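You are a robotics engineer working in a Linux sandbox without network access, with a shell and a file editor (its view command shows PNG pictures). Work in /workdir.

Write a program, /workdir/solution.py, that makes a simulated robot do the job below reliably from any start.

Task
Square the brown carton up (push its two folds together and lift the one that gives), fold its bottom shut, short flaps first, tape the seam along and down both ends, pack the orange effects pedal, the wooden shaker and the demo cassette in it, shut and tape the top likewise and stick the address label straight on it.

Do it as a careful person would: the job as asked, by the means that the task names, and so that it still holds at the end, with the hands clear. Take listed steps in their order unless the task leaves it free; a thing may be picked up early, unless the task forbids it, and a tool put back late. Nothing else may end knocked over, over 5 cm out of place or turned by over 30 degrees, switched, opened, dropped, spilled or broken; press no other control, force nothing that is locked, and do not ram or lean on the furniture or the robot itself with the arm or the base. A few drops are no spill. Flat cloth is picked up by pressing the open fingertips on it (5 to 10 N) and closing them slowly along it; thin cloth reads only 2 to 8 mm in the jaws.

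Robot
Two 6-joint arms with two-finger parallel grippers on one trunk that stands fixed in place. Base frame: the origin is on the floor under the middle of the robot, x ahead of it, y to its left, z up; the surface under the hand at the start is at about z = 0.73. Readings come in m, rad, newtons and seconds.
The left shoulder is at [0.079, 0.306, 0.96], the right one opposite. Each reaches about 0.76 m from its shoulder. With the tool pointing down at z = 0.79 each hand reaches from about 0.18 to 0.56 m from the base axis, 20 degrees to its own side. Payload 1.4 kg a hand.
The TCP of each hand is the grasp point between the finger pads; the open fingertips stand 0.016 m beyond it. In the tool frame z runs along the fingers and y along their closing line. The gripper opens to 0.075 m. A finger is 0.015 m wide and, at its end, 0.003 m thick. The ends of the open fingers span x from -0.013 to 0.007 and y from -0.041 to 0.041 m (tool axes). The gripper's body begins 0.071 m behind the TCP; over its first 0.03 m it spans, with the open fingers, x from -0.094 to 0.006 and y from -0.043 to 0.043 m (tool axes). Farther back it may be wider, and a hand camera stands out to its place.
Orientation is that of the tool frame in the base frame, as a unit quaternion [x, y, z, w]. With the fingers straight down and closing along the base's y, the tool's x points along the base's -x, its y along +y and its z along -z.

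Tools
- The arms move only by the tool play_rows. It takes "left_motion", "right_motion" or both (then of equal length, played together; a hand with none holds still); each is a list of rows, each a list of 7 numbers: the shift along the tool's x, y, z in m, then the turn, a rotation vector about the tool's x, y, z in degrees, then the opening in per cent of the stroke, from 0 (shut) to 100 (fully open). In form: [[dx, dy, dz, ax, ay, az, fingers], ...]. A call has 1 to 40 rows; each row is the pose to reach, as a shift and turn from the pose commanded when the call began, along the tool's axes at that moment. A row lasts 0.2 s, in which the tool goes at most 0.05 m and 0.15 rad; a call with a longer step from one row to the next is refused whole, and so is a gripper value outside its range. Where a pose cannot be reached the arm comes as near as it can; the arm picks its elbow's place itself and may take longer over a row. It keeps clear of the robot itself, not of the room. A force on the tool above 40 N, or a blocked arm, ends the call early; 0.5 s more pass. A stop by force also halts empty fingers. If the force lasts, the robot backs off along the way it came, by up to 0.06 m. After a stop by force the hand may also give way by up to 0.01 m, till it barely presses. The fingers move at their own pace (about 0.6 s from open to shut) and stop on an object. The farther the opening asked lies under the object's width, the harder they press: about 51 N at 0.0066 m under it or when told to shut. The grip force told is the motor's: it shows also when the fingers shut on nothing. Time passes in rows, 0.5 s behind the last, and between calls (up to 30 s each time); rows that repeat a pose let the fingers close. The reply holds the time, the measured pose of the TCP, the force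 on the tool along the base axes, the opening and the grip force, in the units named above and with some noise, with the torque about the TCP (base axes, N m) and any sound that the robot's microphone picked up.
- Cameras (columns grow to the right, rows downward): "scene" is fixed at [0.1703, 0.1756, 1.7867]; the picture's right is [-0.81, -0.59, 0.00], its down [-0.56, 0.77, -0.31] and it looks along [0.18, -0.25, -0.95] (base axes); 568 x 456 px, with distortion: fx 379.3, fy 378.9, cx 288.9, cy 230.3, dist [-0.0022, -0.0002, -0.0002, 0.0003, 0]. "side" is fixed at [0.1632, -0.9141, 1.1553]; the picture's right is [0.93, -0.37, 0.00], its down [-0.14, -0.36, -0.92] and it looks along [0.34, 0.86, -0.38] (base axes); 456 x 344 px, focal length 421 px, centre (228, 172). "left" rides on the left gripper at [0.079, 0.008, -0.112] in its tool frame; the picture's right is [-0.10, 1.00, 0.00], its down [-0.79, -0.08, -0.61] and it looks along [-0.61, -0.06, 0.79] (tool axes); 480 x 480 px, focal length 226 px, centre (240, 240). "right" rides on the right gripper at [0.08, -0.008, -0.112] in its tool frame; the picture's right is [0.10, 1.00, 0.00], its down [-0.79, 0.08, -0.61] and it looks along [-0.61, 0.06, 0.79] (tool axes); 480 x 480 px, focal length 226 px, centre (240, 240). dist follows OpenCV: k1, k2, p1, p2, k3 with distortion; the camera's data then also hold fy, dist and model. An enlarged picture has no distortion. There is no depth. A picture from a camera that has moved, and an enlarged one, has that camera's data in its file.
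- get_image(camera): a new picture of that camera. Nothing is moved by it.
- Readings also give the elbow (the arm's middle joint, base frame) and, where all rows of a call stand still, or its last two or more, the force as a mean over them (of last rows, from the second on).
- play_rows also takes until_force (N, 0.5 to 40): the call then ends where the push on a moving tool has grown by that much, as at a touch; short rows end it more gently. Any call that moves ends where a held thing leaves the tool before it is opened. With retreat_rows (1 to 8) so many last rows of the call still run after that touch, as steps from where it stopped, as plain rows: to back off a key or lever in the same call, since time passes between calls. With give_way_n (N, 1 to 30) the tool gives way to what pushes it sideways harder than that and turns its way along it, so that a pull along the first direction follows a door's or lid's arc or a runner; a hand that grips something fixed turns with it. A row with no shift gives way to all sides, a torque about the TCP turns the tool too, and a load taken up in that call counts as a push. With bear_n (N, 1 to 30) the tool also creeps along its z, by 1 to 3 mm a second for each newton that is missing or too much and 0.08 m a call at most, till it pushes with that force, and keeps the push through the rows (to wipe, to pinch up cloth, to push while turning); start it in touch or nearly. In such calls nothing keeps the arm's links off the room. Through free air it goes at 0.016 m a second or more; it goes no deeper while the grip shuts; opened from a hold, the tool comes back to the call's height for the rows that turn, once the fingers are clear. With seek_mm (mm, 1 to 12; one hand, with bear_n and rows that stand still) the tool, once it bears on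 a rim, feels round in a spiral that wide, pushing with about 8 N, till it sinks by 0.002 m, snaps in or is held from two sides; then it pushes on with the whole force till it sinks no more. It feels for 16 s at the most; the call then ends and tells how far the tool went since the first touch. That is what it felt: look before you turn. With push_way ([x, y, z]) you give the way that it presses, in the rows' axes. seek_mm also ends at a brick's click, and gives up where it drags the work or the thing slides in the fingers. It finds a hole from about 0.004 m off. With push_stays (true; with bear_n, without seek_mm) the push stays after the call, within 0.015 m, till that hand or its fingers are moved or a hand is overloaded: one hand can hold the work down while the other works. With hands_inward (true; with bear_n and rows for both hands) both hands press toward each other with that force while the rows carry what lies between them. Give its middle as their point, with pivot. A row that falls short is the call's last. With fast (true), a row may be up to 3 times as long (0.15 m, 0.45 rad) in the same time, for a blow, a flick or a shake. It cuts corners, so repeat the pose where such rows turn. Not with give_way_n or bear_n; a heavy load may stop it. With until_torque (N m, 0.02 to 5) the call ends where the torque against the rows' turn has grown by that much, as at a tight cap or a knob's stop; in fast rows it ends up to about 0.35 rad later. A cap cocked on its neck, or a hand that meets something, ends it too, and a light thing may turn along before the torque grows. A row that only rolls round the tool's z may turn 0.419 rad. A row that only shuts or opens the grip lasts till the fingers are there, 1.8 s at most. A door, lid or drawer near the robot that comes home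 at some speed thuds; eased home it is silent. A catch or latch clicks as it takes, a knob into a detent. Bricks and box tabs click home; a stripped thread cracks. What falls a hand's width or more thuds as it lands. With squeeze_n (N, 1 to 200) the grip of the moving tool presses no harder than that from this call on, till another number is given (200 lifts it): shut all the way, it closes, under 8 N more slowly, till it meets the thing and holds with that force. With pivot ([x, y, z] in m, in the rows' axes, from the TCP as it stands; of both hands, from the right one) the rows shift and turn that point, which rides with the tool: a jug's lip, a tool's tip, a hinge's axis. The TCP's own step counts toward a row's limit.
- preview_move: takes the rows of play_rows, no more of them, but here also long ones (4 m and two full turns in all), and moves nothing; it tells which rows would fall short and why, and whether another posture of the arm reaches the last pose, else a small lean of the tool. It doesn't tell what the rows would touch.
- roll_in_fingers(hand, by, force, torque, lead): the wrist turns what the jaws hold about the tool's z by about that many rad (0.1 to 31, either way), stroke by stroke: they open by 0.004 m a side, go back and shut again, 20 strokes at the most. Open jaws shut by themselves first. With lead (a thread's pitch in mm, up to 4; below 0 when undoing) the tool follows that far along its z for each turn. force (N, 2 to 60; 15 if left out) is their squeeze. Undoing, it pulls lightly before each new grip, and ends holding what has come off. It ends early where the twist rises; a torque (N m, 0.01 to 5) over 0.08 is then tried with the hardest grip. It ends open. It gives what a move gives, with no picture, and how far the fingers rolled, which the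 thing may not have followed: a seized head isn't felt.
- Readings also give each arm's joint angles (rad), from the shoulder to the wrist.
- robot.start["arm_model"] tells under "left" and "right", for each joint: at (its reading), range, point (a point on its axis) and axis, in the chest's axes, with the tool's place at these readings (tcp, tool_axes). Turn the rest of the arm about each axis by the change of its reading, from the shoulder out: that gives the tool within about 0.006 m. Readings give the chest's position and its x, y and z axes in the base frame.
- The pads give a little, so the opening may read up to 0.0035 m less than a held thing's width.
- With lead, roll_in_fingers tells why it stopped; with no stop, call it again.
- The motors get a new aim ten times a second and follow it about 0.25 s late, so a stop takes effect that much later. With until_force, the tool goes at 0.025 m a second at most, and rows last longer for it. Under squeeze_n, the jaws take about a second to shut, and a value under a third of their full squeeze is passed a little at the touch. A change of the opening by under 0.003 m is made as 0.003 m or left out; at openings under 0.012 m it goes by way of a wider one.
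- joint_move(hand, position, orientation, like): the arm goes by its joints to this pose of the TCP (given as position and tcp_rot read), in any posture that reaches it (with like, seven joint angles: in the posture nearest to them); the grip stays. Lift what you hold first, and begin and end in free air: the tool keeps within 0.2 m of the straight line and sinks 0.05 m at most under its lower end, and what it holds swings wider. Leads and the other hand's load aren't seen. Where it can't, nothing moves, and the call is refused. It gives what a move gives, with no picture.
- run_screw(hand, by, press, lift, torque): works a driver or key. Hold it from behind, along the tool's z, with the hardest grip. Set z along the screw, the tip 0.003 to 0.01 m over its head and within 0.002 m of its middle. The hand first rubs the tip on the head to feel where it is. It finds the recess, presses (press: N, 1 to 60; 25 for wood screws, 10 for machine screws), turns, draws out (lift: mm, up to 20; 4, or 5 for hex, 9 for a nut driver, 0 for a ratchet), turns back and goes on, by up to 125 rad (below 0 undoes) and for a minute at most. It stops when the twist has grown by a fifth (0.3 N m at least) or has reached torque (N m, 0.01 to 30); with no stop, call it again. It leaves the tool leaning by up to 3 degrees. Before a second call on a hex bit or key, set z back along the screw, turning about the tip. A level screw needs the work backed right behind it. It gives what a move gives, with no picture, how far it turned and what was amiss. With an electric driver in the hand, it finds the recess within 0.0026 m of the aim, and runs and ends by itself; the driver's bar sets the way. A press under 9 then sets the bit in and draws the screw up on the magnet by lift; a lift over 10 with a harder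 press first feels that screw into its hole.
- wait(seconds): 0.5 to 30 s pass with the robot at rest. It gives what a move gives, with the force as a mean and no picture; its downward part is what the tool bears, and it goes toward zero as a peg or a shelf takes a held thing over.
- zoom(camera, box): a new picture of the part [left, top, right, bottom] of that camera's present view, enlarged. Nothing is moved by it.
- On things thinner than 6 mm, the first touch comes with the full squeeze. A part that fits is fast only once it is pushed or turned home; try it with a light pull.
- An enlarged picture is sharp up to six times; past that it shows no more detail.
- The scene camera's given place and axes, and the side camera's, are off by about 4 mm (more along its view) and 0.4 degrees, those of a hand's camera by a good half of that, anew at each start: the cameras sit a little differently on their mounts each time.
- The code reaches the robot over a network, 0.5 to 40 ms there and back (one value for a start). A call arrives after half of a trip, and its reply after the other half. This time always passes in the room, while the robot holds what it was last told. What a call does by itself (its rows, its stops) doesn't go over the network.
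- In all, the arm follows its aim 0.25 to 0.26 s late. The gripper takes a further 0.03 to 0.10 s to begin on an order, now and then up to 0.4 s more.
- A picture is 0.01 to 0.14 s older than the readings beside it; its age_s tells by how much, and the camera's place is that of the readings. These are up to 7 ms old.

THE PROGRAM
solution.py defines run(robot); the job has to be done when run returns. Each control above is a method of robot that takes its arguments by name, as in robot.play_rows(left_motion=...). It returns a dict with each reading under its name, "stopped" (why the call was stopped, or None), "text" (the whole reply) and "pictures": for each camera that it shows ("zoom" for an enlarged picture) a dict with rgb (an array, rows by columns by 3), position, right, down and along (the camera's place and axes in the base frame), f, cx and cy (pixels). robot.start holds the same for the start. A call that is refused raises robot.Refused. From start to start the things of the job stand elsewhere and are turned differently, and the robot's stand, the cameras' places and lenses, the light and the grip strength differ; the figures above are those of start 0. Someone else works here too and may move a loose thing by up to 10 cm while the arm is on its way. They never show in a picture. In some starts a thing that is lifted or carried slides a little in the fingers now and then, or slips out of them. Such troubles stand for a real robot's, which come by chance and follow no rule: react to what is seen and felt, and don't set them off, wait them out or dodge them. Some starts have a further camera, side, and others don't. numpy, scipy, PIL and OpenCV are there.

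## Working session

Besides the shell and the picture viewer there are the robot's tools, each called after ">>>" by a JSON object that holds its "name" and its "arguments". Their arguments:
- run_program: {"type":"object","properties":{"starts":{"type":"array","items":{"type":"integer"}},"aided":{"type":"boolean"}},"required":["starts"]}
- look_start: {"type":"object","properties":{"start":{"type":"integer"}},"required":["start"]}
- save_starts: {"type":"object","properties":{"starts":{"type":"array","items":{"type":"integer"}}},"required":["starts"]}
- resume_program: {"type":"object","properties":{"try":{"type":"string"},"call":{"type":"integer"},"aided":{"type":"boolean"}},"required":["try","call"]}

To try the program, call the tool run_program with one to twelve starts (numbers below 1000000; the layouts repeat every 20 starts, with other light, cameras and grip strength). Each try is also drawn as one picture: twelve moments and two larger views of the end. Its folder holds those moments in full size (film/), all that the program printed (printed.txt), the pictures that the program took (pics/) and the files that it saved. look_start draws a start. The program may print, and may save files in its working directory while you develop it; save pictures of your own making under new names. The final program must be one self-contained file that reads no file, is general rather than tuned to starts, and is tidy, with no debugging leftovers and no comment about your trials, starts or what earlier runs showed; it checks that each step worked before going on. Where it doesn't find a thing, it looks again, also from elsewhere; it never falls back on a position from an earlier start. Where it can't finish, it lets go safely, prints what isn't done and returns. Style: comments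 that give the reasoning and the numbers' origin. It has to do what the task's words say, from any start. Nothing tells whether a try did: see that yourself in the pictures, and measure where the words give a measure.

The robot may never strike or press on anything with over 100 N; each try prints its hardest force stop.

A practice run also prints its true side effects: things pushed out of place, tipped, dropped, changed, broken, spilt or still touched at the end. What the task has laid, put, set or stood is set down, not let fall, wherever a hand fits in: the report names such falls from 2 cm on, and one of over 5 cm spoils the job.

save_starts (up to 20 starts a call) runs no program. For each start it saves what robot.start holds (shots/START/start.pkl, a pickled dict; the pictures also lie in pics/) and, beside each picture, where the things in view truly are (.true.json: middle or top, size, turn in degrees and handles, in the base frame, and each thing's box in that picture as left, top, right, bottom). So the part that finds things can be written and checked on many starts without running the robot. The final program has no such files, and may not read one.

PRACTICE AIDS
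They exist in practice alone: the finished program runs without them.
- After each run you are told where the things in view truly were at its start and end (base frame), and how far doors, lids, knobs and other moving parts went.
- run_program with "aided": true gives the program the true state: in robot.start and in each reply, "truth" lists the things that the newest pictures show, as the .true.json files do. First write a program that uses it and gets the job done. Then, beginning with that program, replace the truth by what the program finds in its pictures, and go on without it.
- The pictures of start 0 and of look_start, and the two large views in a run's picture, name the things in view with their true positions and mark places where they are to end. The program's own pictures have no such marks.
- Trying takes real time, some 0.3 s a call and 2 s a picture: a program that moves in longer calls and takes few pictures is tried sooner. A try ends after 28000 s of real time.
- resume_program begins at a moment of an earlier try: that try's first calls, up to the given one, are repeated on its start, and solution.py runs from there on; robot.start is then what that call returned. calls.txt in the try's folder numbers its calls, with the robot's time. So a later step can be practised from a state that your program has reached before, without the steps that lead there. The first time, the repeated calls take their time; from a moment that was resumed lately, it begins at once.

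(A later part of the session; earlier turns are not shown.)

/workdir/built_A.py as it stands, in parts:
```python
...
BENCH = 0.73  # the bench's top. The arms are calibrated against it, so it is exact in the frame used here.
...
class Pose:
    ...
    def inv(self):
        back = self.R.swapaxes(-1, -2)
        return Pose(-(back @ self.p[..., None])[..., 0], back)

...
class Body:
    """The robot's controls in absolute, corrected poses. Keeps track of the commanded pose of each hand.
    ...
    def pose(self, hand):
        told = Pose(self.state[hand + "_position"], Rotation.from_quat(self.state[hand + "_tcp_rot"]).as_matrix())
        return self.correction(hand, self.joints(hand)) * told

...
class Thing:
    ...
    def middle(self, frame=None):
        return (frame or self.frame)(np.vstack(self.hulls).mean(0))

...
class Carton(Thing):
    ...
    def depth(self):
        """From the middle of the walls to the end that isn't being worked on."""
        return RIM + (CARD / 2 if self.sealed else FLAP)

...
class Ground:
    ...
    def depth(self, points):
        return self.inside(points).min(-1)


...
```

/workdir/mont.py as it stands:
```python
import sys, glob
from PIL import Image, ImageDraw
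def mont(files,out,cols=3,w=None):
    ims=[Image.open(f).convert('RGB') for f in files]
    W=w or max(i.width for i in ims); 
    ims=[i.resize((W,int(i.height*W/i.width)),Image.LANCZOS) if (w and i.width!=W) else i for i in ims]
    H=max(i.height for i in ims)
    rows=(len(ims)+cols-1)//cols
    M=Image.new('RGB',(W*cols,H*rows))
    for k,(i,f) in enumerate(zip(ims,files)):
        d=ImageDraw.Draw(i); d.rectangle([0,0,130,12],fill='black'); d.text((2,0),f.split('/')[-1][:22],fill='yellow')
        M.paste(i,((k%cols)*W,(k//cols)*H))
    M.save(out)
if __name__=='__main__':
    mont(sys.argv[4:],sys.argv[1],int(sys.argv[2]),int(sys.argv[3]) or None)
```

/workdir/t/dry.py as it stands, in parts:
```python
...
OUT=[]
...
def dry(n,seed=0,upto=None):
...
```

View /tmp/a109.png

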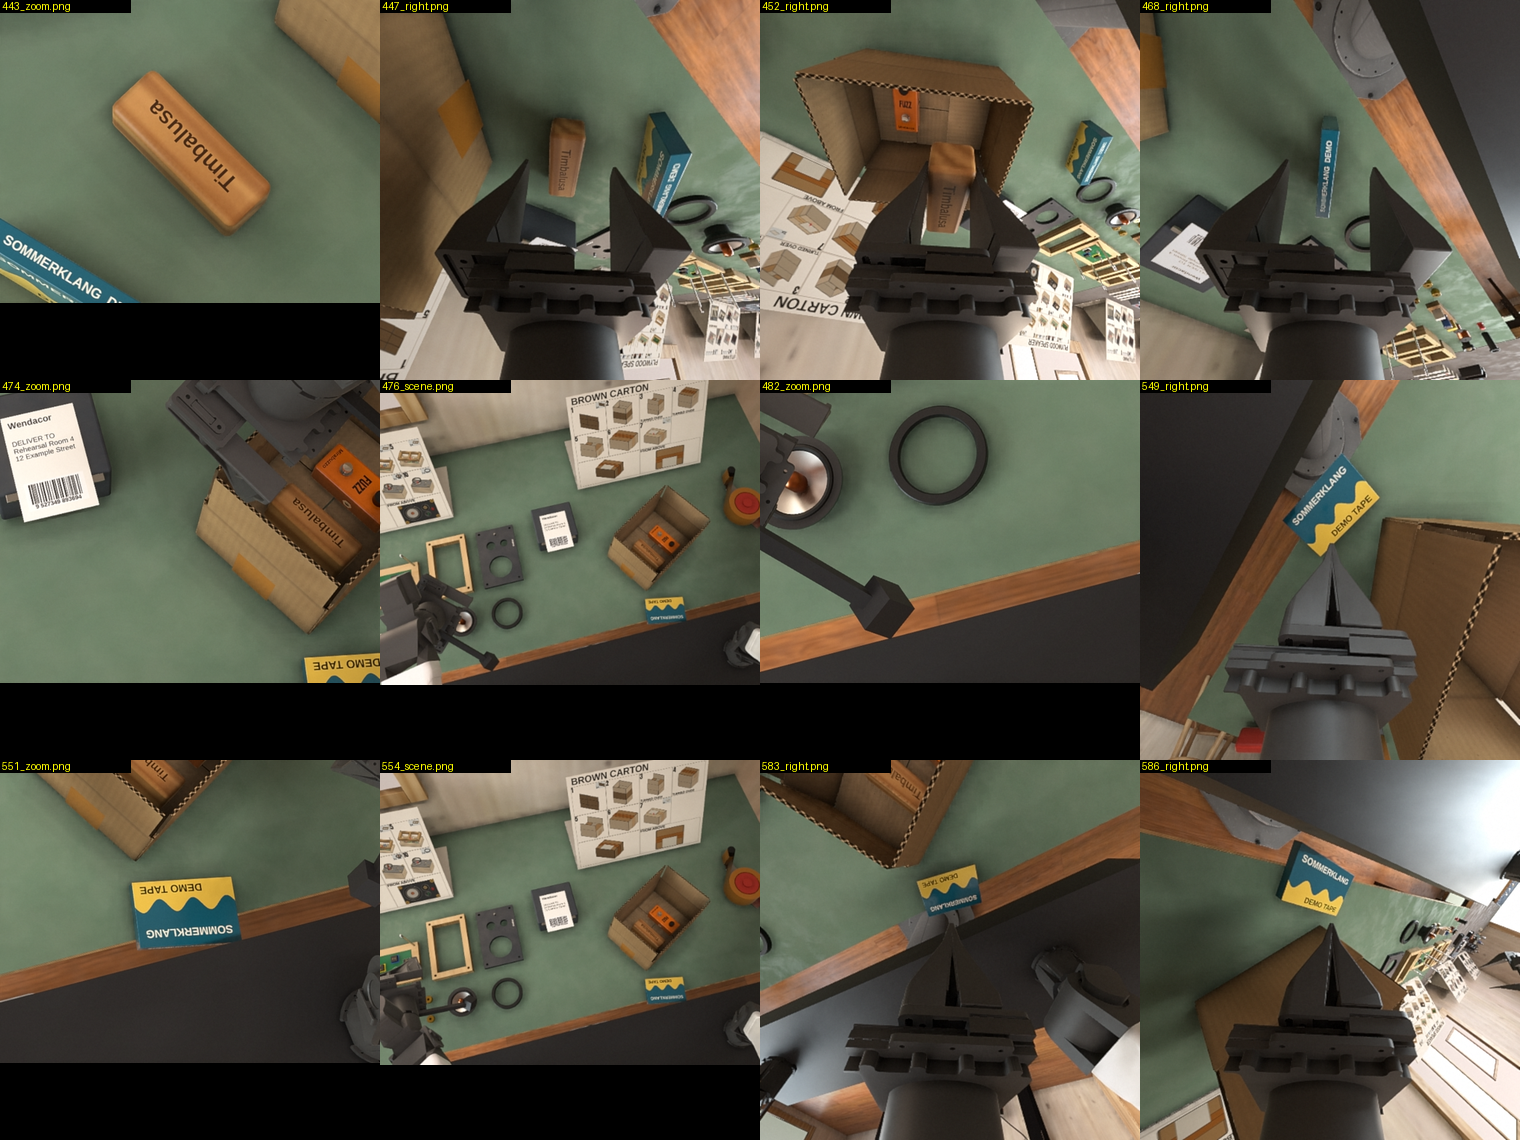

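View /tmp/a101.png

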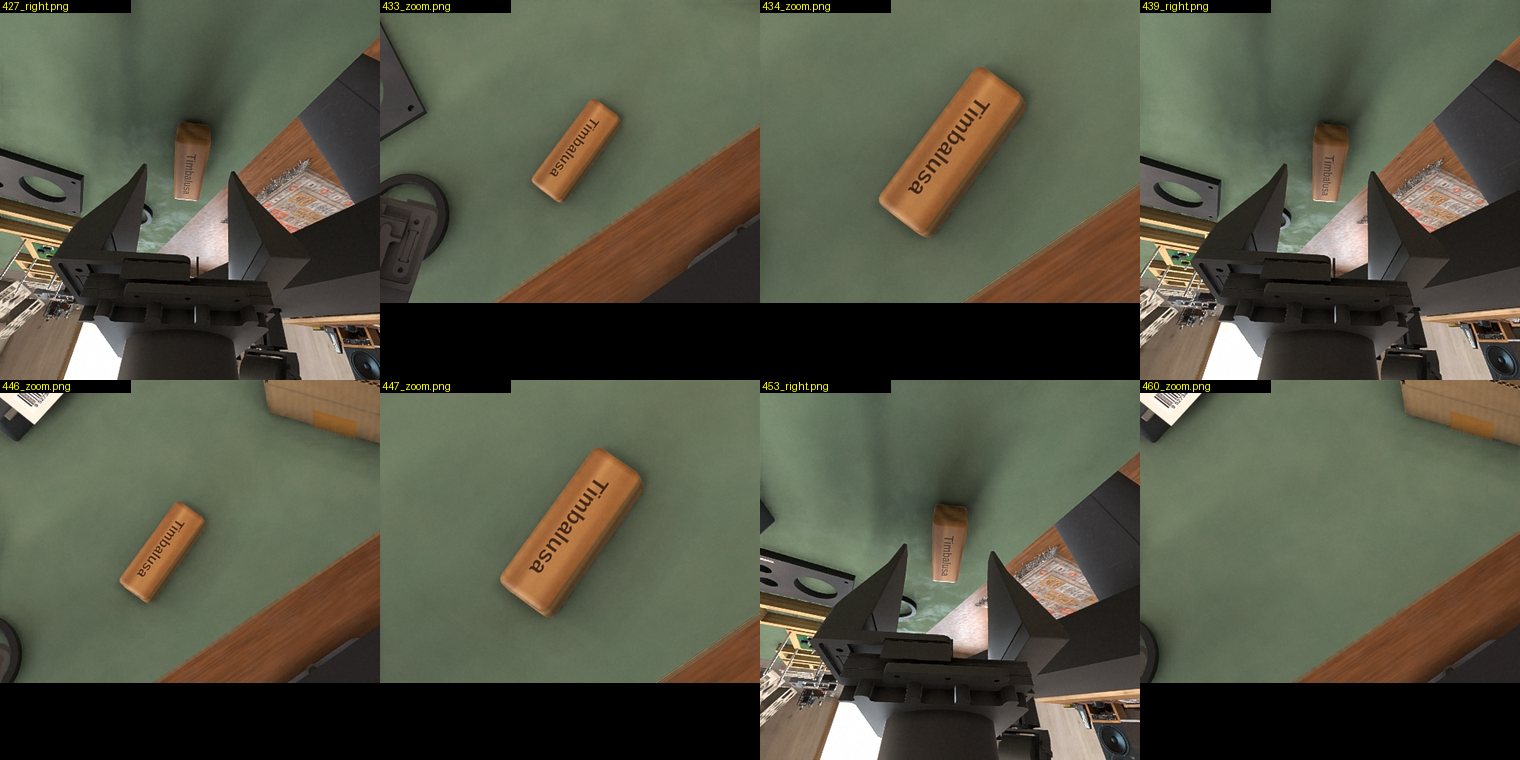

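```bash
cd /workdir && cat src/c_space.py | sed -n '/^class Mover/,$p'; cat src/q_job.py; cat t/dry.py | head -120
```

```text
class Mover(Body):
    """A body that knows what stands around it and plans its moves."""

    def __init__(self, robot):
        super().__init__(robot)
        self.load = {h: np.zeros((0, 4)) for h in HANDS}  # what each hand holds, as balls in the tool frame
        self.rng = np.random.default_rng(0)
        x, z = self.arm["left"].base[[0, 2]]
        # The plate that carries the arms, the mast between them and the arms' pedestals.
        self.trunk = [span((x - 0.16, x + 0.1), (-0.412, 0.412), (z - 0.17, z - 0.117), "plate"),
                      Block("mast", Pose((x - 0.09, 0, z + 0.36)), (0.12, 0.12, 0.96))]
        self.trunk += [Block("pedestal", Pose(self.arm[h].base - 0.04 * UP), (0.08, 0.08, 0.16)) for h in HANDS]
        self.core = [span((-0.2, x + 0.078), (-0.412, 0.412), (0, z - 0.117))]  # what GUARD has to stay off
        self.core += [Block("pedestal", Pose(self.arm[h].base - 0.02 * UP), (0.055, 0.055, 0.09)) for h in HANDS]

    def carried(self, hand, opening=None):
        opening = self.grip[hand] if opening is None else opening
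        return np.vstack([hand_balls(opening), self.load[hand]])

    def body_gap(self, hand, q):
        """How much nearer to its body the robot would let an arm come."""
        pose, points, _ = self.arm[hand].chain(q)
        return clearance(np.concatenate([placed(GUARD, pose), sized(points[..., 3:4, :], 0.074)], -2), self.core) - 0.004

    def guard(self, hand, command):
        """An arm as the robot takes it when it keeps the two apart: as commanded and read, fingers open, links 14 mm thicker.

        That agrees with preview_move to about 15 mm.
        """
        balls = arm_balls(self.read[hand], self.arm[hand].solve(command)[0], hand_balls(0.075)[np.r_[0:48:3, 48:68]])
        balls[..., -11:, 3] += 0.014
        return balls

    def other(self, hand):
        """The other arm as an obstacle."""
        h = HANDS[hand == "left"]
        return Cloud(h + " arm", np.vstack([arm_balls(self.arm[h], self.joints(h), self.carried(h))[20:],
                                            placed(self.guard(h, self.cmd[h]), self.arm[hand].mount)]))

    def ease(self, hand, poses, far, near=(), opening=None):
        """How well poses suit the arm: 1 with 0.35 rad to every joint's stop and 3 cm of room, 0 at the limit.

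        What the fingers work on is `near`: to that, the gap need only grow with the distance from their tips.
        """
        if poses.p.size > 3 * 800:
            return in_parts(lambda k: self.ease(hand, poses[k], far, near, opening), np.arange(len(poses.p)), size=800)
        q, margin = self.arm[hand].solve(poses)
        balls = arm_balls(self.arm[hand], q, self.carried(hand, opening))
        room = np.minimum(clearance(balls, list(far) + self.trunk), self.body_gap(hand, q)) / 0.03
        back = np.linalg.norm(balls[..., 8:, :3] - poses(0, 0, TIP)[..., None, :], axis=-1)
        close = (gaps(balls[..., 8:, :], near) / np.minimum(0.3 * back, 0.025)).min(-1)
        return np.minimum(np.minimum(room, close), margin / 0.35)

    def travel(self, hand, goal, obstacles, speed=0.24):
        """Take a hand to a pose through free air, 3 cm clear of everything where its ends allow that."""
        arm, carried = self.arm[hand], self.carried(hand, max(self.width(hand), self.grip[hand]))
        obstacles = list(obstacles) + self.trunk + [self.other(hand)]
        (start, _), (end, margin) = arm.solve(self.cmd[hand]), arm.solve(goal)
        if margin < -0.02:
            raise Failed(f"the {hand} arm does not reach its goal")

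        def room(q):
            return np.minimum(clearance(arm_balls(arm, q, carried), obstacles), self.body_gap(hand, q) + 0.01)

        ends = np.array([start, end])
        tight = room(ends)

        def between(a, b, step):
            return np.linspace(a, b, int(np.abs(b - a).max() / step) + 2)

        def course(way):
            return arm.chain(np.vstack([between(a, b, 0.01)[1:] for a, b in zip(way, way[1:])]))[0]

        def cost(poses):
            return np.linalg.norm(np.diff(poses.p, axis=0), axis=1).sum() + 2 * poses.p[:, 2].max()

        for wanted in (0.03, 0.015, 0.006):
            def free(a, b):
                q = between(a, b, 0.05)
                away = np.abs(q[:, None] - ends).max(-1)
                need = np.minimum((tight - 0.003 + 0.06 * away).min(-1), wanted)
                return (room(q) >= need).all()

            # The search is random; what a hand holds goes by the lowest and shortest of several ways.
            searches = (find_way(start, end, free, arm.low + 0.05, arm.high - 0.05, self.rng) for _ in range(8 if len(self.load[hand]) else 1))
            ways = list(itertools.takewhile(bool, searches))
            if ways:
                break
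        else:
            raise Failed(f"no free way for the {hand} arm")
        fine = min(map(course, ways), key=cost)
        poses = [self.cmd[hand]]
        for k in range(1, len(fine.p)):
            far, angle = poses[-1].gap(fine[k])
            if far > 0.2 * speed or angle > 0.14:
                poses.append(fine[k - 1])
        self.glide({hand: poses[1:] + [goal]}, speed=0.25, spin=42)
from p_label import *


class Worker(Labeller):
    """The whole job."""

    def steps(self):
        """Each step goes on from whatever it finds, so it can be tried again."""
        return [("find the things", self.survey),
                ("square the carton up", lambda: (self.reserve((FIRST_TOP, SECOND_TOP)), self.square())),
                ("stand it up", lambda: self.stand((FIRST_TOP, SECOND_TOP))),
                ("fold its bottom shut", self.shut),
                ("tape the bottom", self.secure),
                ("turn it over", self.turn_over),
                *[(f"pack the {name}", lambda name=name: self.pack(self.things[name])) for name in STOWAGE],
                ("fold its top shut", self.shut),
                ("tape the top", self.secure),
                ("stick the label on", self.label),
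                ("put the tape gun back", self.tidy)]

    def shut(self):
        if self.carton.sealed and not self.carton.folded:
            self.bring_to_work((SECOND_TOP,))
        self.close()
        self.bring_to_work((self.carton.top(),))

    def secure(self):
        """Tape an end; a long flap that stands too upright to be held down is first folded anew."""
        long_flaps = self.carton.flaps[2:]
        if long_flaps.min() < 35:
            self.doubt(2 + long_flaps.argmin())
            self.shut()
        self.seal()

    def tidy(self):
        """Lay the tape gun where it was found, or as near to that as the carton lets it."""
        gun = self.things["tape gun"]
        self.find(gun)
        far, angle = gun.frame.gap(gun.home)
        if far > 0.025 or angle > 15 * DEG:
            shifts = flat_pose(*grid((-0.02, 0, 0.02), (-0.02, 0, 0.02), (-15, 0, 15)))
            frames = gun.home * Pose(shifts.p - BENCH * UP, shifts.R)
            frames = frames[self.has_room(gun, frames)]
            self.shift(gun, frames, -10 * np.linalg.norm(frames.p - gun.home.p, axis=1) - np.abs(bearing((gun.home.inv() * frames).R[..., 0])) / 50)
        for hand in HANDS:
            self.park(hand, self.obstacles(), np.vstack(self.carton.shape()))

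    def withdraw(self):
        """Set down what the hands hold, and take them clear."""
        for hand in HANDS:
            if hand not in self.held:
                now = self.pose(hand)
                self.move({hand: [now] + [self.width(hand) + 0.01] * 3 + [now * Pose(-0.04 * UP)]}, speed=0.06, squeeze_n=200)
                self.load[hand] = np.zeros((0, 4))
                self.park(hand, self.obstacles(), WORK_AREA)
        for hand in list(self.held):
            if self.width(hand) < 0.01:
                self.lost(hand)
            else:
                self.put_back(hand)

    def attempt(self, step):
        """Try a step up to four times; returns what went wrong the last time, or None."""
        carton, failure, self.least_ease = self.carton, None, 0.0
        for _ in range(4):
            try:
                if failure:
                    self.withdraw()
                    if carton.frame is not None:
                        self.track("flat", "lying", "standing")
                if isinstance(failure, Cramped):
                    self.least_ease -= 0.1
                    if carton.stance == "standing":
                        self.drag(*self.work_places((carton.top(),)))
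                        self.bring_to_work((carton.top(),))
                    elif carton.stance == "flat":
                        self.lay_out()
                    elif not carton.sealed:
                        self.spread(0)  # which also lays the tube where its mouth can be reached
                step()
                return None
            except Exception as trouble:  # whatever it is, the hands must not be left in the work
                log("TROUBLE", traceback.format_exc()[-700:])  #D
                print(f"Trouble at {self.state['t']:.0f} s: {trouble}.")
                failure = trouble
        return failure


def run(robot):
    worker = Worker(robot)
    steps = worker.steps()
    for k, (_, step) in enumerate(steps):
        failure = worker.attempt(step)
        if failure:
            worker.attempt(worker.withdraw)
            print(f"Stopped, because {failure}. Not done: " + "; ".join(name for name, _ in steps[k:]) + ".")
            return
    print("The carton is packed, taped and labelled.")
"""Planning-only run: python3 dry.py layout[:seed] ...   (V=1 for the whole log)"""
import os
os.environ['OPENBLAS_NUM_THREADS']=os.environ['OMP_NUM_THREADS']='1'
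from ckl import *
import traceback, copy, resource
import q_job
from q_job import *
q_job.traceback=traceback
V=int(os.environ.get('V',0))
OUT=[]
def P(f): x=place_of(f); return f'({x[0]*1000:.0f},{x[1]*1000:.0f},{x[2]:.0f})'
def lg(*a):
    if V>1 or V and a[0] in('arrange','places','fold','spread','stand','anchor','holder','stow','label','swing'): print('    ',*a)
    if a[0]=='shift': OUT.append(f'{a[1][-6:]}:{a[2][0]}{a[3]}->({a[5][0]*1000:.0f},{a[5][1]*1000:.0f},{a[5][2]:.0f})')
    if a[0]=='TROUBLE': OUT.append('TROUBLE:'+a[1].strip().split('\n')[-1][-40:])
    if a[0]=='uncover': OUT.append(f'uncover{a[1]}/{a[2]}/{a[3]}')
    if a[0]=='spread': OUT.append(f'spread{a[4]},{a[5]},{a[6]}')
    if a[0]=='drag': OUT.append(f'drag->({a[2][0]*1000:.0f},{a[2][1]*1000:.0f},{a[2][2]:.0f})')
    if a[0]=='arrange' and a[2]<0.2: OUT.append(f'[{sys._getframe(2).f_code.co_name} {a[2]}]')
    if a[0]=='anchor' and a[1][0]<0.1: OUT.append(f'[anchor {a[1][0]}]')
    if a[0]=='holder' and a[1]<0.2: OUT.append(f'[holder {a[1]}]')
    if a[0]=='stow' and a[4]<0.2: OUT.append(f'[stow {a[4]}]')
builtins.log=lg; builtins.carton_truth=lambda b:''
_push=Kinematics.pushing
class Dry(Worker):
    def move(s,paths,**o):
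        paths={h:[getattr(p,'true',p) for p in (v if isinstance(v,(list,tuple)) else [v])] for h,v in paths.items()}
        return super().move(paths,**o)
    def force(s,h): return vec(0,0,5)
    def land(s,h,p): s.move({h:p}); return 0.0
    def allowed(s,p): return True
    def taped(s): s.tape_look=vec(2,0); return True
    def seam_contrast(s): return np.zeros((5,2))
    def labelled(s): return True
    def look(s,*a): return types.SimpleNamespace(view=types.SimpleNamespace(rgb=0))
    def hold_shut(s,top):
        try: super().hold_shut(top)
        except Failed as e:
            if 'held shut' not in str(e): raise
    def on_feeder(s): return False
    def jog(s,mm,deg):
        c=s.carton; c.frame=c.frame*Pose(np.r_[s.noise.normal(size=2)*mm/1000*s.nz,0],turn(UP,s.noise.normal()*deg*s.nz))
    def spread(s,q): super().spread(q); s.jog(8,3)
    def stand_up(s,*a): super().stand_up(*a); s.jog(8,3)
    def fold(s,k,t): r=super().fold(k,t); s.jog(5,2); return r
    def tape(s): super().tape(); s.jog(8,3)
    def swing(s,p):
        super().swing(p); s.jog(8,2)
        if s.lie: s.carton.frame*=Pose((0,-0.11,0)); s.carton.reshape(stance='lying')
def pushing(self,pose,*loads):
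    c=_push(self,pose,*loads); c.true=pose; return c
Kinematics.pushing=pushing
def state(n):
    run,ground,things=pickle.load(open(f'/workdir/st/{n}.pkl','rb'))
    b=load(run,'survey',Dry); b.ground,b.things,b.carton=ground,things,things['carton']; things['tape gun'].bother=1.2; recast(things); ground.blocks.append(ground.beside()); return b
def why(b,hand,pose,opening,near):
    arm=b.arm[hand]; q,m=arm.solve(pose); balls=arm_balls(arm,q,b.carried(hand,opening))
    r={f"{o.name}.{i}:":float(clearance(balls,[o])/0.03) for i,o in enumerate(b.fixed()+b.trunk)}; r['core']=float(b.body_gap(hand,q)/0.03)
    r[f'joint{np.minimum(q-arm.low,arm.high-q).argmin()}']=float(m/0.35); r['near']=float(b.ease(hand,pose,[],[BENCH_TOP]+near,opening))+1e-6
    k=min(r,key=r.get); return f'{hand[0]}:{k}{r[k]:.2f}'
_arr=Handler.arrange
def arr(s,stations,liking,*sw,**kw):
    worth,ease=s.judge(stations,*sw); k=int((worth+liking).argmax())
    if ease[k]<0.15: OUT.append('{'+' '.join(why(s,h,p[k],w,n) for h,p,w,n in stations)+('' if not sw else ' swept '+str(min((round(float(clearance(sw[0][sw[1][k] if sw[1:] else k],[o]))/0.03,2),o.name) for o in s.fixed()+s.trunk)))+'}')
    return _arr(s,stations,liking,*sw,**kw)
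Handler.arrange=arr
_tv=Mover.travel
def tv(s,hand,goal,obstacles,speed=0.24):
    try: return _tv(s,hand,goal,obstacles,speed)
    except Failed:
        for p in (s.cmd[hand],goal):
            q,m=s.arm[hand].solve(p); B=arm_balls(s.arm[hand],q,s.carried(hand))
            r=sorted((round(1000*float(clearance(B,[o]))),o.name) for o in list(obstacles)+s.trunk+[s.other(hand)])
            OUT.append(f'<{np.round(q,1)} m{m:.2f} {r[:2]} core {1000*s.body_gap(hand,q):.0f}>')
        raise
Mover.travel=tv
TAGS='survey square stand close1 seal1 turn pedal shaker cassette close2 seal2 label tidy'.split()
def dry(n,seed=0,upto=None):
    b=state(n)
    if b is None: return
    b.noise=np.random.default_rng(seed); b.nz=seed>0; b.lie=seed%3==2; t=time.time(); OUT.clear(); ok=True
    if V: print({k:P(v.frame) for k,v in b.things.items()})
    for tag,(_,step) in list(zip(TAGS,b.steps()))[1:]:
        if tag==upto: return b
        m=len(OUT)
        if V: print('  ',tag)
        try:
            e=b.attempt(step)
            if e: raise e
        except Exception as e:
            OUT.append('FAILED '+' '.join(f.name for f in traceback.extract_tb(e.__traceback__)[-4:])+': '+str(e)); ok=False
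            if V: traceback.print_exc()
        if tag in('stand','turn') or not ok: OUT.append('@'+P(b.carton.frame))
        if len(OUT)>m: OUT.insert(m,'|'+tag)
        if not ok: break
    print(f'{n}:{seed} {"ok" if ok else "BAD"} {time.time()-t:.0f}s {resource.getrusage(0).ru_maxrss//1024}MB',*OUT,flush=True)
    return b
def one(a): dry(*map(int,a.split(':')))
if __name__=='__main__':
    from multiprocessing import Pool
    with Pool(2,maxtasksperchild=1) as p: p.map(one,sys.argv[1:],1)
```

```bash
cd /workdir && ls runs/117_start100/film; python3 - <<'E'
from PIL import Image
import glob
ims=[]
for s in (100,102,103,104,105,106,107,108,110,111):
    fs=sorted(glob.glob(f'runs/117_start{s}/pics/*_zoom.png'))
    ims.append(fs)
    print(s,[f.split('/')[-1] for f in sorted(glob.glob(f'runs/117_start{s}/pics/*.png'))][-16:])
E
```

```text
00_0s.png
01_37s.png
02_80s.png
03_111s.png
04_181s.png
05_283s.png
06_392s.png
07_517s.png
08_643s.png
09_795s.png
10_984s.png
11_1165s.png
100 ['625_zoom.png', '626_zoom.png', '631_left.png', '636_right.png', '641_left.png', '642_zoom.png', '643_zoom.png', '651_left.png', '653_zoom.png', '686_zoom.png', '687_zoom.png', '689_zoom.png', '690_zoom.png', '695_right.png', '708_zoom.png', '709_zoom.png']
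102 ['598_zoom.png', '606_right.png', '660_zoom.png', '661_zoom.png', '665_left.png', '670_right.png', '676_left.png', '682_left.png', '683_zoom.png', '716_zoom.png', '717_zoom.png', '718_zoom.png', '719_zoom.png', '725_right.png', '736_zoom.png', '737_zoom.png']
103 ['745_zoom.png', '746_zoom.png', '750_left.png', '755_right.png', '762_left.png', '763_zoom.png', '764_zoom.png', '771_left.png', '773_zoom.png', '806_zoom.png', '807_zoom.png', '809_zoom.png', '810_zoom.png', '814_right.png', '826_zoom.png', '827_zoom.png']
104 ['576_zoom.png', '582_right.png', '634_zoom.png', '635_zoom.png', '639_left.png', '644_right.png', '650_left.png', '656_left.png', '657_zoom.png', '690_zoom.png', '691_zoom.png', '693_zoom.png', '694_zoom.png', '698_right.png', '709_zoom.png', '710_zoom.png']
105 ['524_zoom.png', '532_right.png', '583_zoom.png', '584_zoom.png', '588_left.png', '593_right.png', '599_left.png', '604_left.png', '605_zoom.png', '638_zoom.png', '639_zoom.png', '640_zoom.png', '641_zoom.png', '647_right.png', '658_zoom.png', '659_zoom.png']
106 ['507_zoom.png', '531_zoom.png', '557_zoom.png', '575_zoom.png', '582_right.png', '635_zoom.png', '636_zoom.png', '640_left.png', '645_right.png', '652_left.png', '658_left.png', '659_zoom.png', '692_zoom.png', '693_zoom.png', '695_zoom.png', '696_zoom.png']
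107 ['519_zoom.png', '526_right.png', '581_zoom.png', '582_zoom.png', '586_left.png', '591_right.png', '597_left.png', '603_left.png', '605_zoom.png', '639_zoom.png', '640_zoom.png', '641_zoom.png', '642_zoom.png', '648_right.png', '659_zoom.png', '660_zoom.png']
108 ['597_zoom.png', '603_right.png', '654_zoom.png', '655_zoom.png', '659_left.png', '665_right.png', '670_left.png', '675_left.png', '676_zoom.png', '709_zoom.png', '710_zoom.png', '712_zoom.png', '713_zoom.png', '718_right.png', '729_zoom.png', '730_zoom.png']
110 ['588_zoom.png', '593_right.png', '643_zoom.png', '644_zoom.png', '649_left.png', '654_right.png', '660_left.png', '665_left.png', '667_zoom.png', '700_zoom.png', '701_zoom.png', '702_zoom.png', '703_zoom.png', '707_right.png', '719_zoom.png', '720_zoom.png']
111 ['583_zoom.png', '589_right.png', '640_zoom.png', '641_zoom.png', '645_left.png', '651_right.png', '657_left.png', '662_left.png', '663_zoom.png', '696_zoom.png', '697_zoom.png', '699_zoom.png', '700_zoom.png', '704_right.png', '715_zoom.png', '716_zoom.png']
```

```bash
cd /workdir && R=runs/117_start; python3 mont.py /tmp/ends.png 5 320 ${R}100/pics/686_zoom.png ${R}102/pics/716_zoom.png ${R}103/pics/806_zoom.png ${R}104/pics/690_zoom.png ${R}105/pics/638_zoom.png ${R}106/pics/692_zoom.png ${R}107/pics/639_zoom.png ${R}108/pics/709_zoom.png ${R}110/pics/700_zoom.png ${R}111/pics/696_zoom.png ${R}100/pics/631_left.png ${R}102/pics/665_left.png ${R}103/pics/750_left.png ${R}104/pics/639_left.png ${R}105/pics/588_left.png ${R}100/pics/636_right.png ${R}102/pics/670_right.png ${R}103/pics/755_right.png ${R}104/pics/644_right.png ${R}105/pics/593_right.png; sed -n '/def glide/,/^    def [a-z]*(self.*):$/p' src/b_body.py | head -80; sed -n '/^def find_way/,/^class/p' src/c_space.py; cat src/HEAD.txt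 | head -60
```

```text
    def glide(self, paths, **options):
        """A move that nothing should stop."""
        stopped = self.move(paths, **options)
        if stopped:
            raise (Slipped if "held thing" in stopped else Failed)(f"a move was stopped: {stopped}")

    def motions(self, rows):
def find_way(start, goal, free, low, high, rng):
    """A list of joint angles from start to goal with `free` straight moves between them (two growing trees)."""
    if free(start, goal):
        return [start, goal]
    trees = [([start], [None]), ([goal], [None])]
    for k in range(600):
        (nodes, parents), (others, _) = trees[k % 2], trees[1 - k % 2]
        middle = start + (goal - start) * rng.random()
        target = np.clip(middle + rng.normal(size=6) * vec(0.6, 0.6, 0.6, 0.6, 0.5, 0.6) * (0.5 + k / 200), low, high)
        near = int(np.linalg.norm(np.array(nodes) - target, axis=1).argmin())
        step = target - nodes[near]
        new = nodes[near] + step * min(1, 0.6 / np.linalg.norm(step))
        if not free(nodes[near], new):
            continue
        nodes.append(new)
        parents.append(near)
        meet = int(np.linalg.norm(np.array(others) - new, axis=1).argmin())
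        if free(new, others[meet]):
            halves = []
            for (points, links), i in zip(trees, (len(nodes) - 1, meet)[::1 - 2 * (k % 2)]):
                halves.append([])
                while i is not None:
                    halves[-1].append(points[i])
                    i = links[i]
            way = halves[0][::-1] + halves[1]
            short = [way[0]]
            while len(way) > 1:
                way = way[next(i for i in range(len(way) - 1, 0, -1) if i == 1 or free(way[0], way[i])):]
                short.append(way[0])
            return short
    return None


class Mover(Body):
"""Squares a flat carton up, tapes its bottom, packs three things, tapes its top and labels it.

The file builds up in layers: geometry and the arms' kinematics; the robot's controls; planning round obstacles; seeing;
the things of the job; and then one class for each stage of the work. Lengths are in m, angles in degrees unless they
are a joint's, forces in N.
"""
```

View /tmp/ends.png

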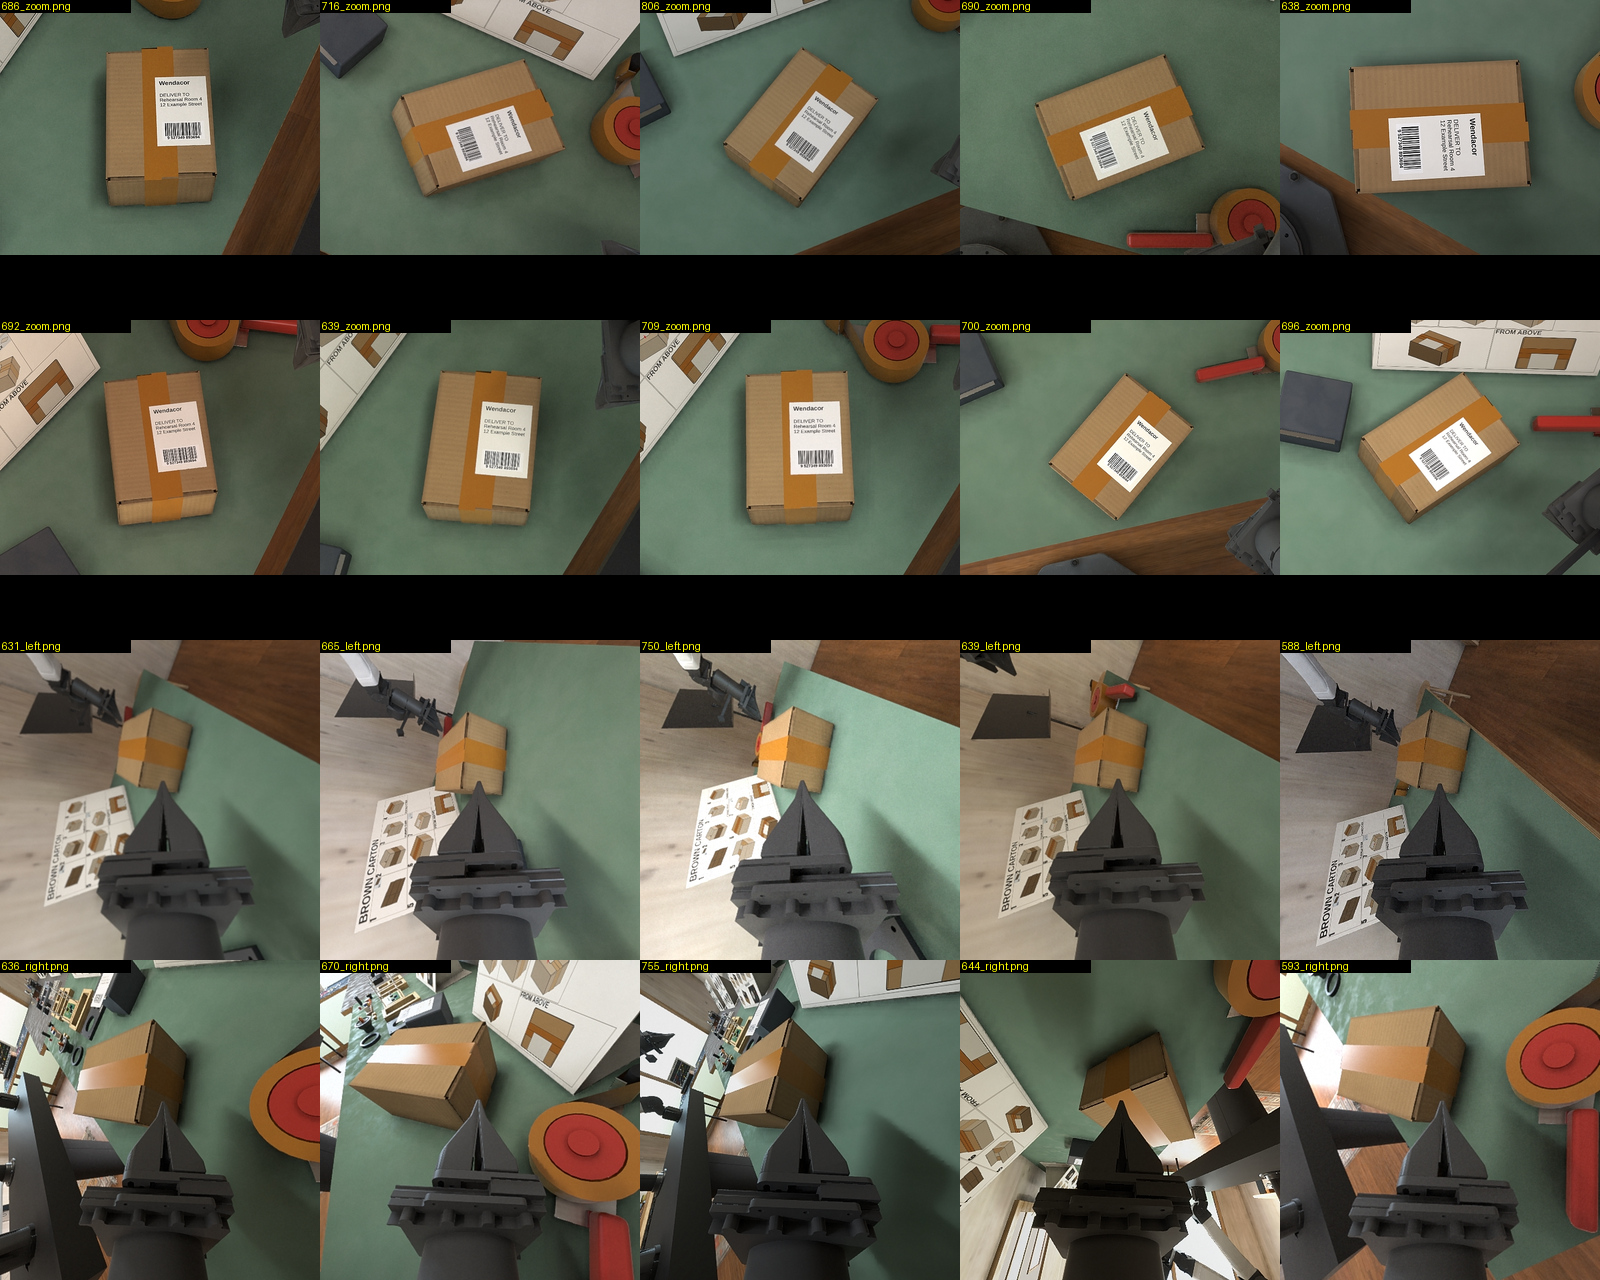

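```bash
cd /workdir && cp -r src old/src_117 && cat > t/carry.py <<'E'
"""Dry runs that print each loaded travel: python3 carry.py layouts"""
from dry import *
import dry as D
_g=Body.glide
def gl(s,paths,**o):
    if sys._getframe(1).f_code.co_name=='travel':
        for h,v in paths.items():
            if h in s.held:
                th,tool=s.held[h]
                P_=np.array([th.middle(getattr(p,'true',p)*tool.inv()) for p in [s.pose(h)]+list(v)])
                d=s.ground.depth(P_); L=np.linalg.norm(np.diff(P_,axis=0),axis=1).sum()
                k=np.linspace(0,len(P_)-1,min(7,len(P_))).astype(int)
                OUT.append(f'\n   {th.name[-6:]} {sys._getframe(4).f_code.co_name} L{L:.2f} top{P_[:,2].max()-BENCH:.2f} depth {d[0]:.2f}/{d.min():.2f}/{d[-1]:.2f} '+' '.join(f'({p[0]:.2f},{p[1]:.2f},{p[2]-BENCH:.2f})' for p in P_[k]))
    return _g(s,paths,**o)
Body.glide=gl
def one(a):
    D.dry(*map(int,a.split(':')),upto='close2') if ':' in a else D.dry(int(a),0,upto='close2')
    print(a,*OUT,flush=True)
if __name__=='__main__':
    from multiprocessing import Pool
    with Pool(2,maxtasksperchild=1) as p: p.map(one,sys.argv[1:],1)
E
cd t && nproc && timeout 400 python3 carry.py 1 9 2>&1 | cut -c1-260
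```

```text
2
1 |square spread0.06,0.04,0 |stand @(400,-240,-62) |seal1 pe gun:r7.14->(480,-520,45) 
   pe gun put L0.07 top0.08 depth 0.16/0.15/0.15 (0.51,-0.49,0.06) (0.52,-0.50,0.08) (0.52,-0.50,0.08) (0.51,-0.50,0.08) (0.51,-0.50,0.08) (0.50,-0.50,0.08) (0.49,-0.50,0.06) 
   pe gun tape L0.49 top0.33 depth 0.15/0.09/0.20 (0.49,-0.50,0.06) (0.48,-0.51,0.17) (0.44,-0.52,0.23) (0.41,-0.54,0.28) (0.41,-0.56,0.33) (0.47,-0.50,0.32) (0.51,-0.45,0.29) 
   pe gun put L0.85 top0.29 depth 0.05/0.05/0.15 (0.30,-0.05,0.24) (0.42,0.01,0.25) (0.50,-0.04,0.28) (0.58,-0.16,0.25) (0.62,-0.29,0.22) (0.60,-0.41,0.16) (0.49,-0.50,0.06) |turn drag->(420,-200,-58) @(420,-200,-58) |pedal 
    pedal hold_over L0.51 top0.25 depth 0.24/0.17/0.19 (0.48,0.06,0.05) (0.47,0.08,0.12) (0.44,0.08,0.21) (0.42,0.00,0.24) (0.43,-0.08,0.24) (0.44,-0.16,0.23) (0.44,-0.24,0.22) |shaker 
   shaker hold_over L0.46 top0.25 depth 0.08/0.08/0.16 (0.32,0.12,0.05) (0.34,0.11,0.11) (0.35,0.09,0.19) (0.36,0.03,0.24) (0.38,-0.02,0.24) (0.40,-0.11,0.23) (0.40,-0.18,0.22) |cassette ssette:r3.39->(380,40,-45) 
   ssette put L0.42 top0.18 depth 0.35/0.14/0.14 (0.59,-0.09,0.06) (0.62,-0.08,0.15) (0.58,-0.05,0.16) (0.53,-0.02,0.14) (0.46,0.01,0.11) (0.42,0.03,0.09) (0.38,0.04,0.07) 
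   ssette hold_over L0.50 top0.28 depth 0.14/0.14/0.18 (0.38,0.04,0.07) (0.40,0.07,0.08) (0.42,0.10,0.12) (0.47,0.03,0.20) (0.50,-0.03,0.26) (0.48,-0.13,0.26) (0.43,-0.21,0.24)
9 |square spread0.06,0.0,0 |stand {r:core0.15 r:core0.28 r:pedestal.8:0.57 r:pedestal.8:1.26 r:joint30.47 r:joint30.32 swept (1.95, 'plate')} [arr 0.15] @(380,-240,-66) |close1 drag->(380,-260,-66) |seal1 pe gun:r7.17->(420,-580,30) 
   pe gun put L0.05 top0.08 depth 0.14/0.13/0.13 (0.44,-0.56,0.06) (0.45,-0.57,0.08) (0.45,-0.57,0.08) (0.43,-0.57,0.06) 
   pe gun tape L0.33 top0.31 depth 0.13/0.13/0.23 (0.43,-0.57,0.06) (0.45,-0.54,0.12) (0.45,-0.53,0.15) (0.46,-0.54,0.17) (0.48,-0.55,0.20) (0.49,-0.54,0.25) (0.48,-0.48,0.29) 
   pe gun put L1.01 top0.29 depth 0.09/0.09/0.13 (0.29,-0.06,0.24) (0.40,0.04,0.28) (0.54,-0.03,0.27) (0.61,-0.19,0.24) (0.62,-0.35,0.21) (0.55,-0.47,0.14) (0.43,-0.57,0.06) |turn drag->(380,-260,-70) @(380,-260,-70) |pedal 
    pedal hold_over L0.43 top0.25 depth 0.33/0.19/0.19 (0.56,-0.10,0.05) (0.53,-0.08,0.05) (0.54,-0.12,0.12) (0.53,-0.18,0.19) (0.51,-0.21,0.23) (0.46,-0.27,0.24) (0.39,-0.31,0.22) |shaker 
   shaker hold_over L0.47 top0.24 depth 0.17/0.16/0.16 (0.36,0.11,0.05) (0.38,0.09,0.10) (0.40,0.05,0.18) (0.41,-0.00,0.24) (0.41,-0.06,0.24) (0.40,-0.15,0.23) (0.37,-0.24,0.22) |cassette 
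   ssette hold_over L0.52 top0.29 depth 0.33/0.18/0.18 (0.56,-0.26,0.06) (0.60,-0.23,0.13) (0.63,-0.20,0.21) (0.60,-0.19,0.28) (0.53,-0.21,0.28) (0.46,-0.23,0.29) (0.39,-0.27,0.24)
```

```bash
cd /workdir && cat src/b_body.py | sed -n '/^class Body/,$p'; sed -n '/^class View/,/^def bench_tint/p' src/d_sight.py | head -150
```

```text
class Body:
    """The robot's controls in absolute, corrected poses. Keeps track of the commanded pose of each hand.

    `read` is each arm as its motors tell it, `arm` as it truly is; they are alike until the calibration.
    """

    def __init__(self, robot):
        self.robot = robot
        self.state = dict(robot.start)
        chest = Pose(self.state["chest position"], np.array(self.state["chest axes"]).T)
        self.read = {h: Kinematics(robot.start["arm_model"][h], chest) for h in HANDS}
        self.arm = dict(self.read)
        self.mounts = {camera: Pose() for camera in HANDS + ("scene",)}  # how each camera is off
        self.cmd = {h: self.pose(h) for h in HANDS}
        self.grip = {h: 0.075 for h in HANDS}

    def call(self, name, **arguments):
        reply = getattr(self.robot, name)(**arguments)
        self.state.update(reply)
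        return reply

    def joints(self, hand):
        return np.array(self.state[hand + "_joint angles"])[Kinematics.REAL]

    def correction(self, hand, q, mount=Pose()):
        """The motion from where the tool (or what is mounted on it) is read at these angles to where it is."""
        return self.arm[hand].chain(q)[0] * mount * self.read[hand].chain(q)[0].inv()

    def pose(self, hand):
        told = Pose(self.state[hand + "_position"], Rotation.from_quat(self.state[hand + "_tcp_rot"]).as_matrix())
        return self.correction(hand, self.joints(hand)) * told

    def force(self, hand):
        return np.array(self.state[hand + "_force"])

    def width(self, hand):
        return self.state[hand + "_grip_width"]

    def view(self, camera, data):
        mount = self.mounts[camera]
        return View(data, self.correction(camera, self.joints(camera), mount) if camera in HANDS else mount)

    def wait(self, seconds=0.5):
        self.call("wait", seconds=seconds)

    def move(self, paths, speed=0.15, spin=35.0, hold=0, **options):
        """Lead the hands through their lists of poses (m/s, degrees/s); both keep in step.

        A number in a list is a new opening in m. Returns why the move was stopped, or None.
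        """
        paths = {h: list(p) if isinstance(p, (list, tuple)) else [p] for h, p in paths.items()}
        now = {h: (self.cmd[h], self.grip[h]) for h in paths}
        rows = []
        for k in range(max(len(p) for p in paths.values())):
            goal, count = dict(now), 1
            for h, path in paths.items():
                if k < len(path) and isinstance(path[k], Pose):
                    goal[h] = (path[k], now[h][1])
                    far, angle = now[h][0].gap(path[k])
                    # A row lasts 0.2 s and may go 0.05 m and 0.15 rad, of which the correction may take a little.
                    count = max(count, int(np.ceil(max(far / min(0.2 * speed, 0.045),
                                                       angle / min(0.2 * spin * DEG, 0.135)) - 1e-6)))
                elif k < len(path):
                    goal[h] = (now[h][0], float(np.clip(path[k], 0, 0.075)))
            rows += [{h: (now[h][0].toward(goal[h][0], i / count), goal[h][1]) for h in paths}
                     for i in range(1, count + 1)]
            now = goal
        rows += [now] * hold
        for first in range(0, len(rows), 40):
            stopped = self.play(rows[first:first + 40], options)
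            if stopped:
                return stopped
        return None

    def glide(self, paths, **options):
        """A move that nothing should stop."""
        stopped = self.move(paths, **options)
        if stopped:
            raise (Slipped if "held thing" in stopped else Failed)(f"a move was stopped: {stopped}")

    def motions(self, rows):
        """Rows of {hand: (pose, opening)} as the robot takes them."""
        motions = {}
        for h in rows[0]:
            poses = Pose.stack([self.cmd[h]] + [row[h][0] for row in rows])
            told = self.correction(h, self.arm[h].solve(poses)[0]).inv() * poses
            steps = told[0].inv() * told[1:]
            openings = [row[h][1] / 0.00075 for row in rows]
            motions[h + "_motion"] = np.column_stack([steps.p, rotvec(steps.R) / DEG, np.clip(openings, 0, 100)]).tolist()
        return motions

    def allowed(self, paths):
        """Whether the robot would let the hands go through these equally long lists of poses."""
        rows = [{h: (pose, self.grip[h]) for h, pose in zip(paths, poses)} for poses in zip(*paths.values())]
        return "fall short" not in self.robot.preview_move(**self.motions(rows))["text"]

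    def play(self, rows, options):
        """Play up to 40 rows, and work out where the robot's commands have been left."""
        before = {h: self.pose(h) for h in HANDS}
        reply = self.call("play_rows", **self.motions(rows), **options)
        stopped = reply["stopped"]
        short = re.search(r"(\w+) hand out of reach[^:]*: row \d+[^;]*; short by ([\d.]+)", reply["text"])
        found = re.search(r"row (\d+)", stopped or (short.group() if short else ""))  # either one ends the call
        last = min(int(found.group(1)), len(rows)) if found else len(rows)
        self.grip.update({h: opening for h, (_, opening) in rows[last - 1 if stopped else -1].items()})
        if stopped and "now the measured one" in reply["text"]:
            self.cmd = {h: self.pose(h) if h in rows[0] else before[h] for h in HANDS}
            return stopped
        for h in rows[0]:
            start, end = ([self.cmd[h]] + [row[h][0] for row in rows])[last - 1:last + 1]
            line, share = end.p - start.p, 1.0
            if stopped:
                # The command is left on the stopped row's line, as far along as the tool got.
                share = np.clip((self.pose(h).p - start.p) @ line / max(line @ line, 1e-8), -3, 1)
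            elif short and short.group(1) == h:
                share = max(1 - float(short.group(2)) / max(np.linalg.norm(line), 1e-4), 0)
            self.cmd[h] = end if share == 1 else start.toward(end, float(share))
        far = max(self.cmd[h].gap(goal)[0] for h, (goal, _) in rows[-1].items())
        return stopped or (short.group() if far > 0.03 else None)
```

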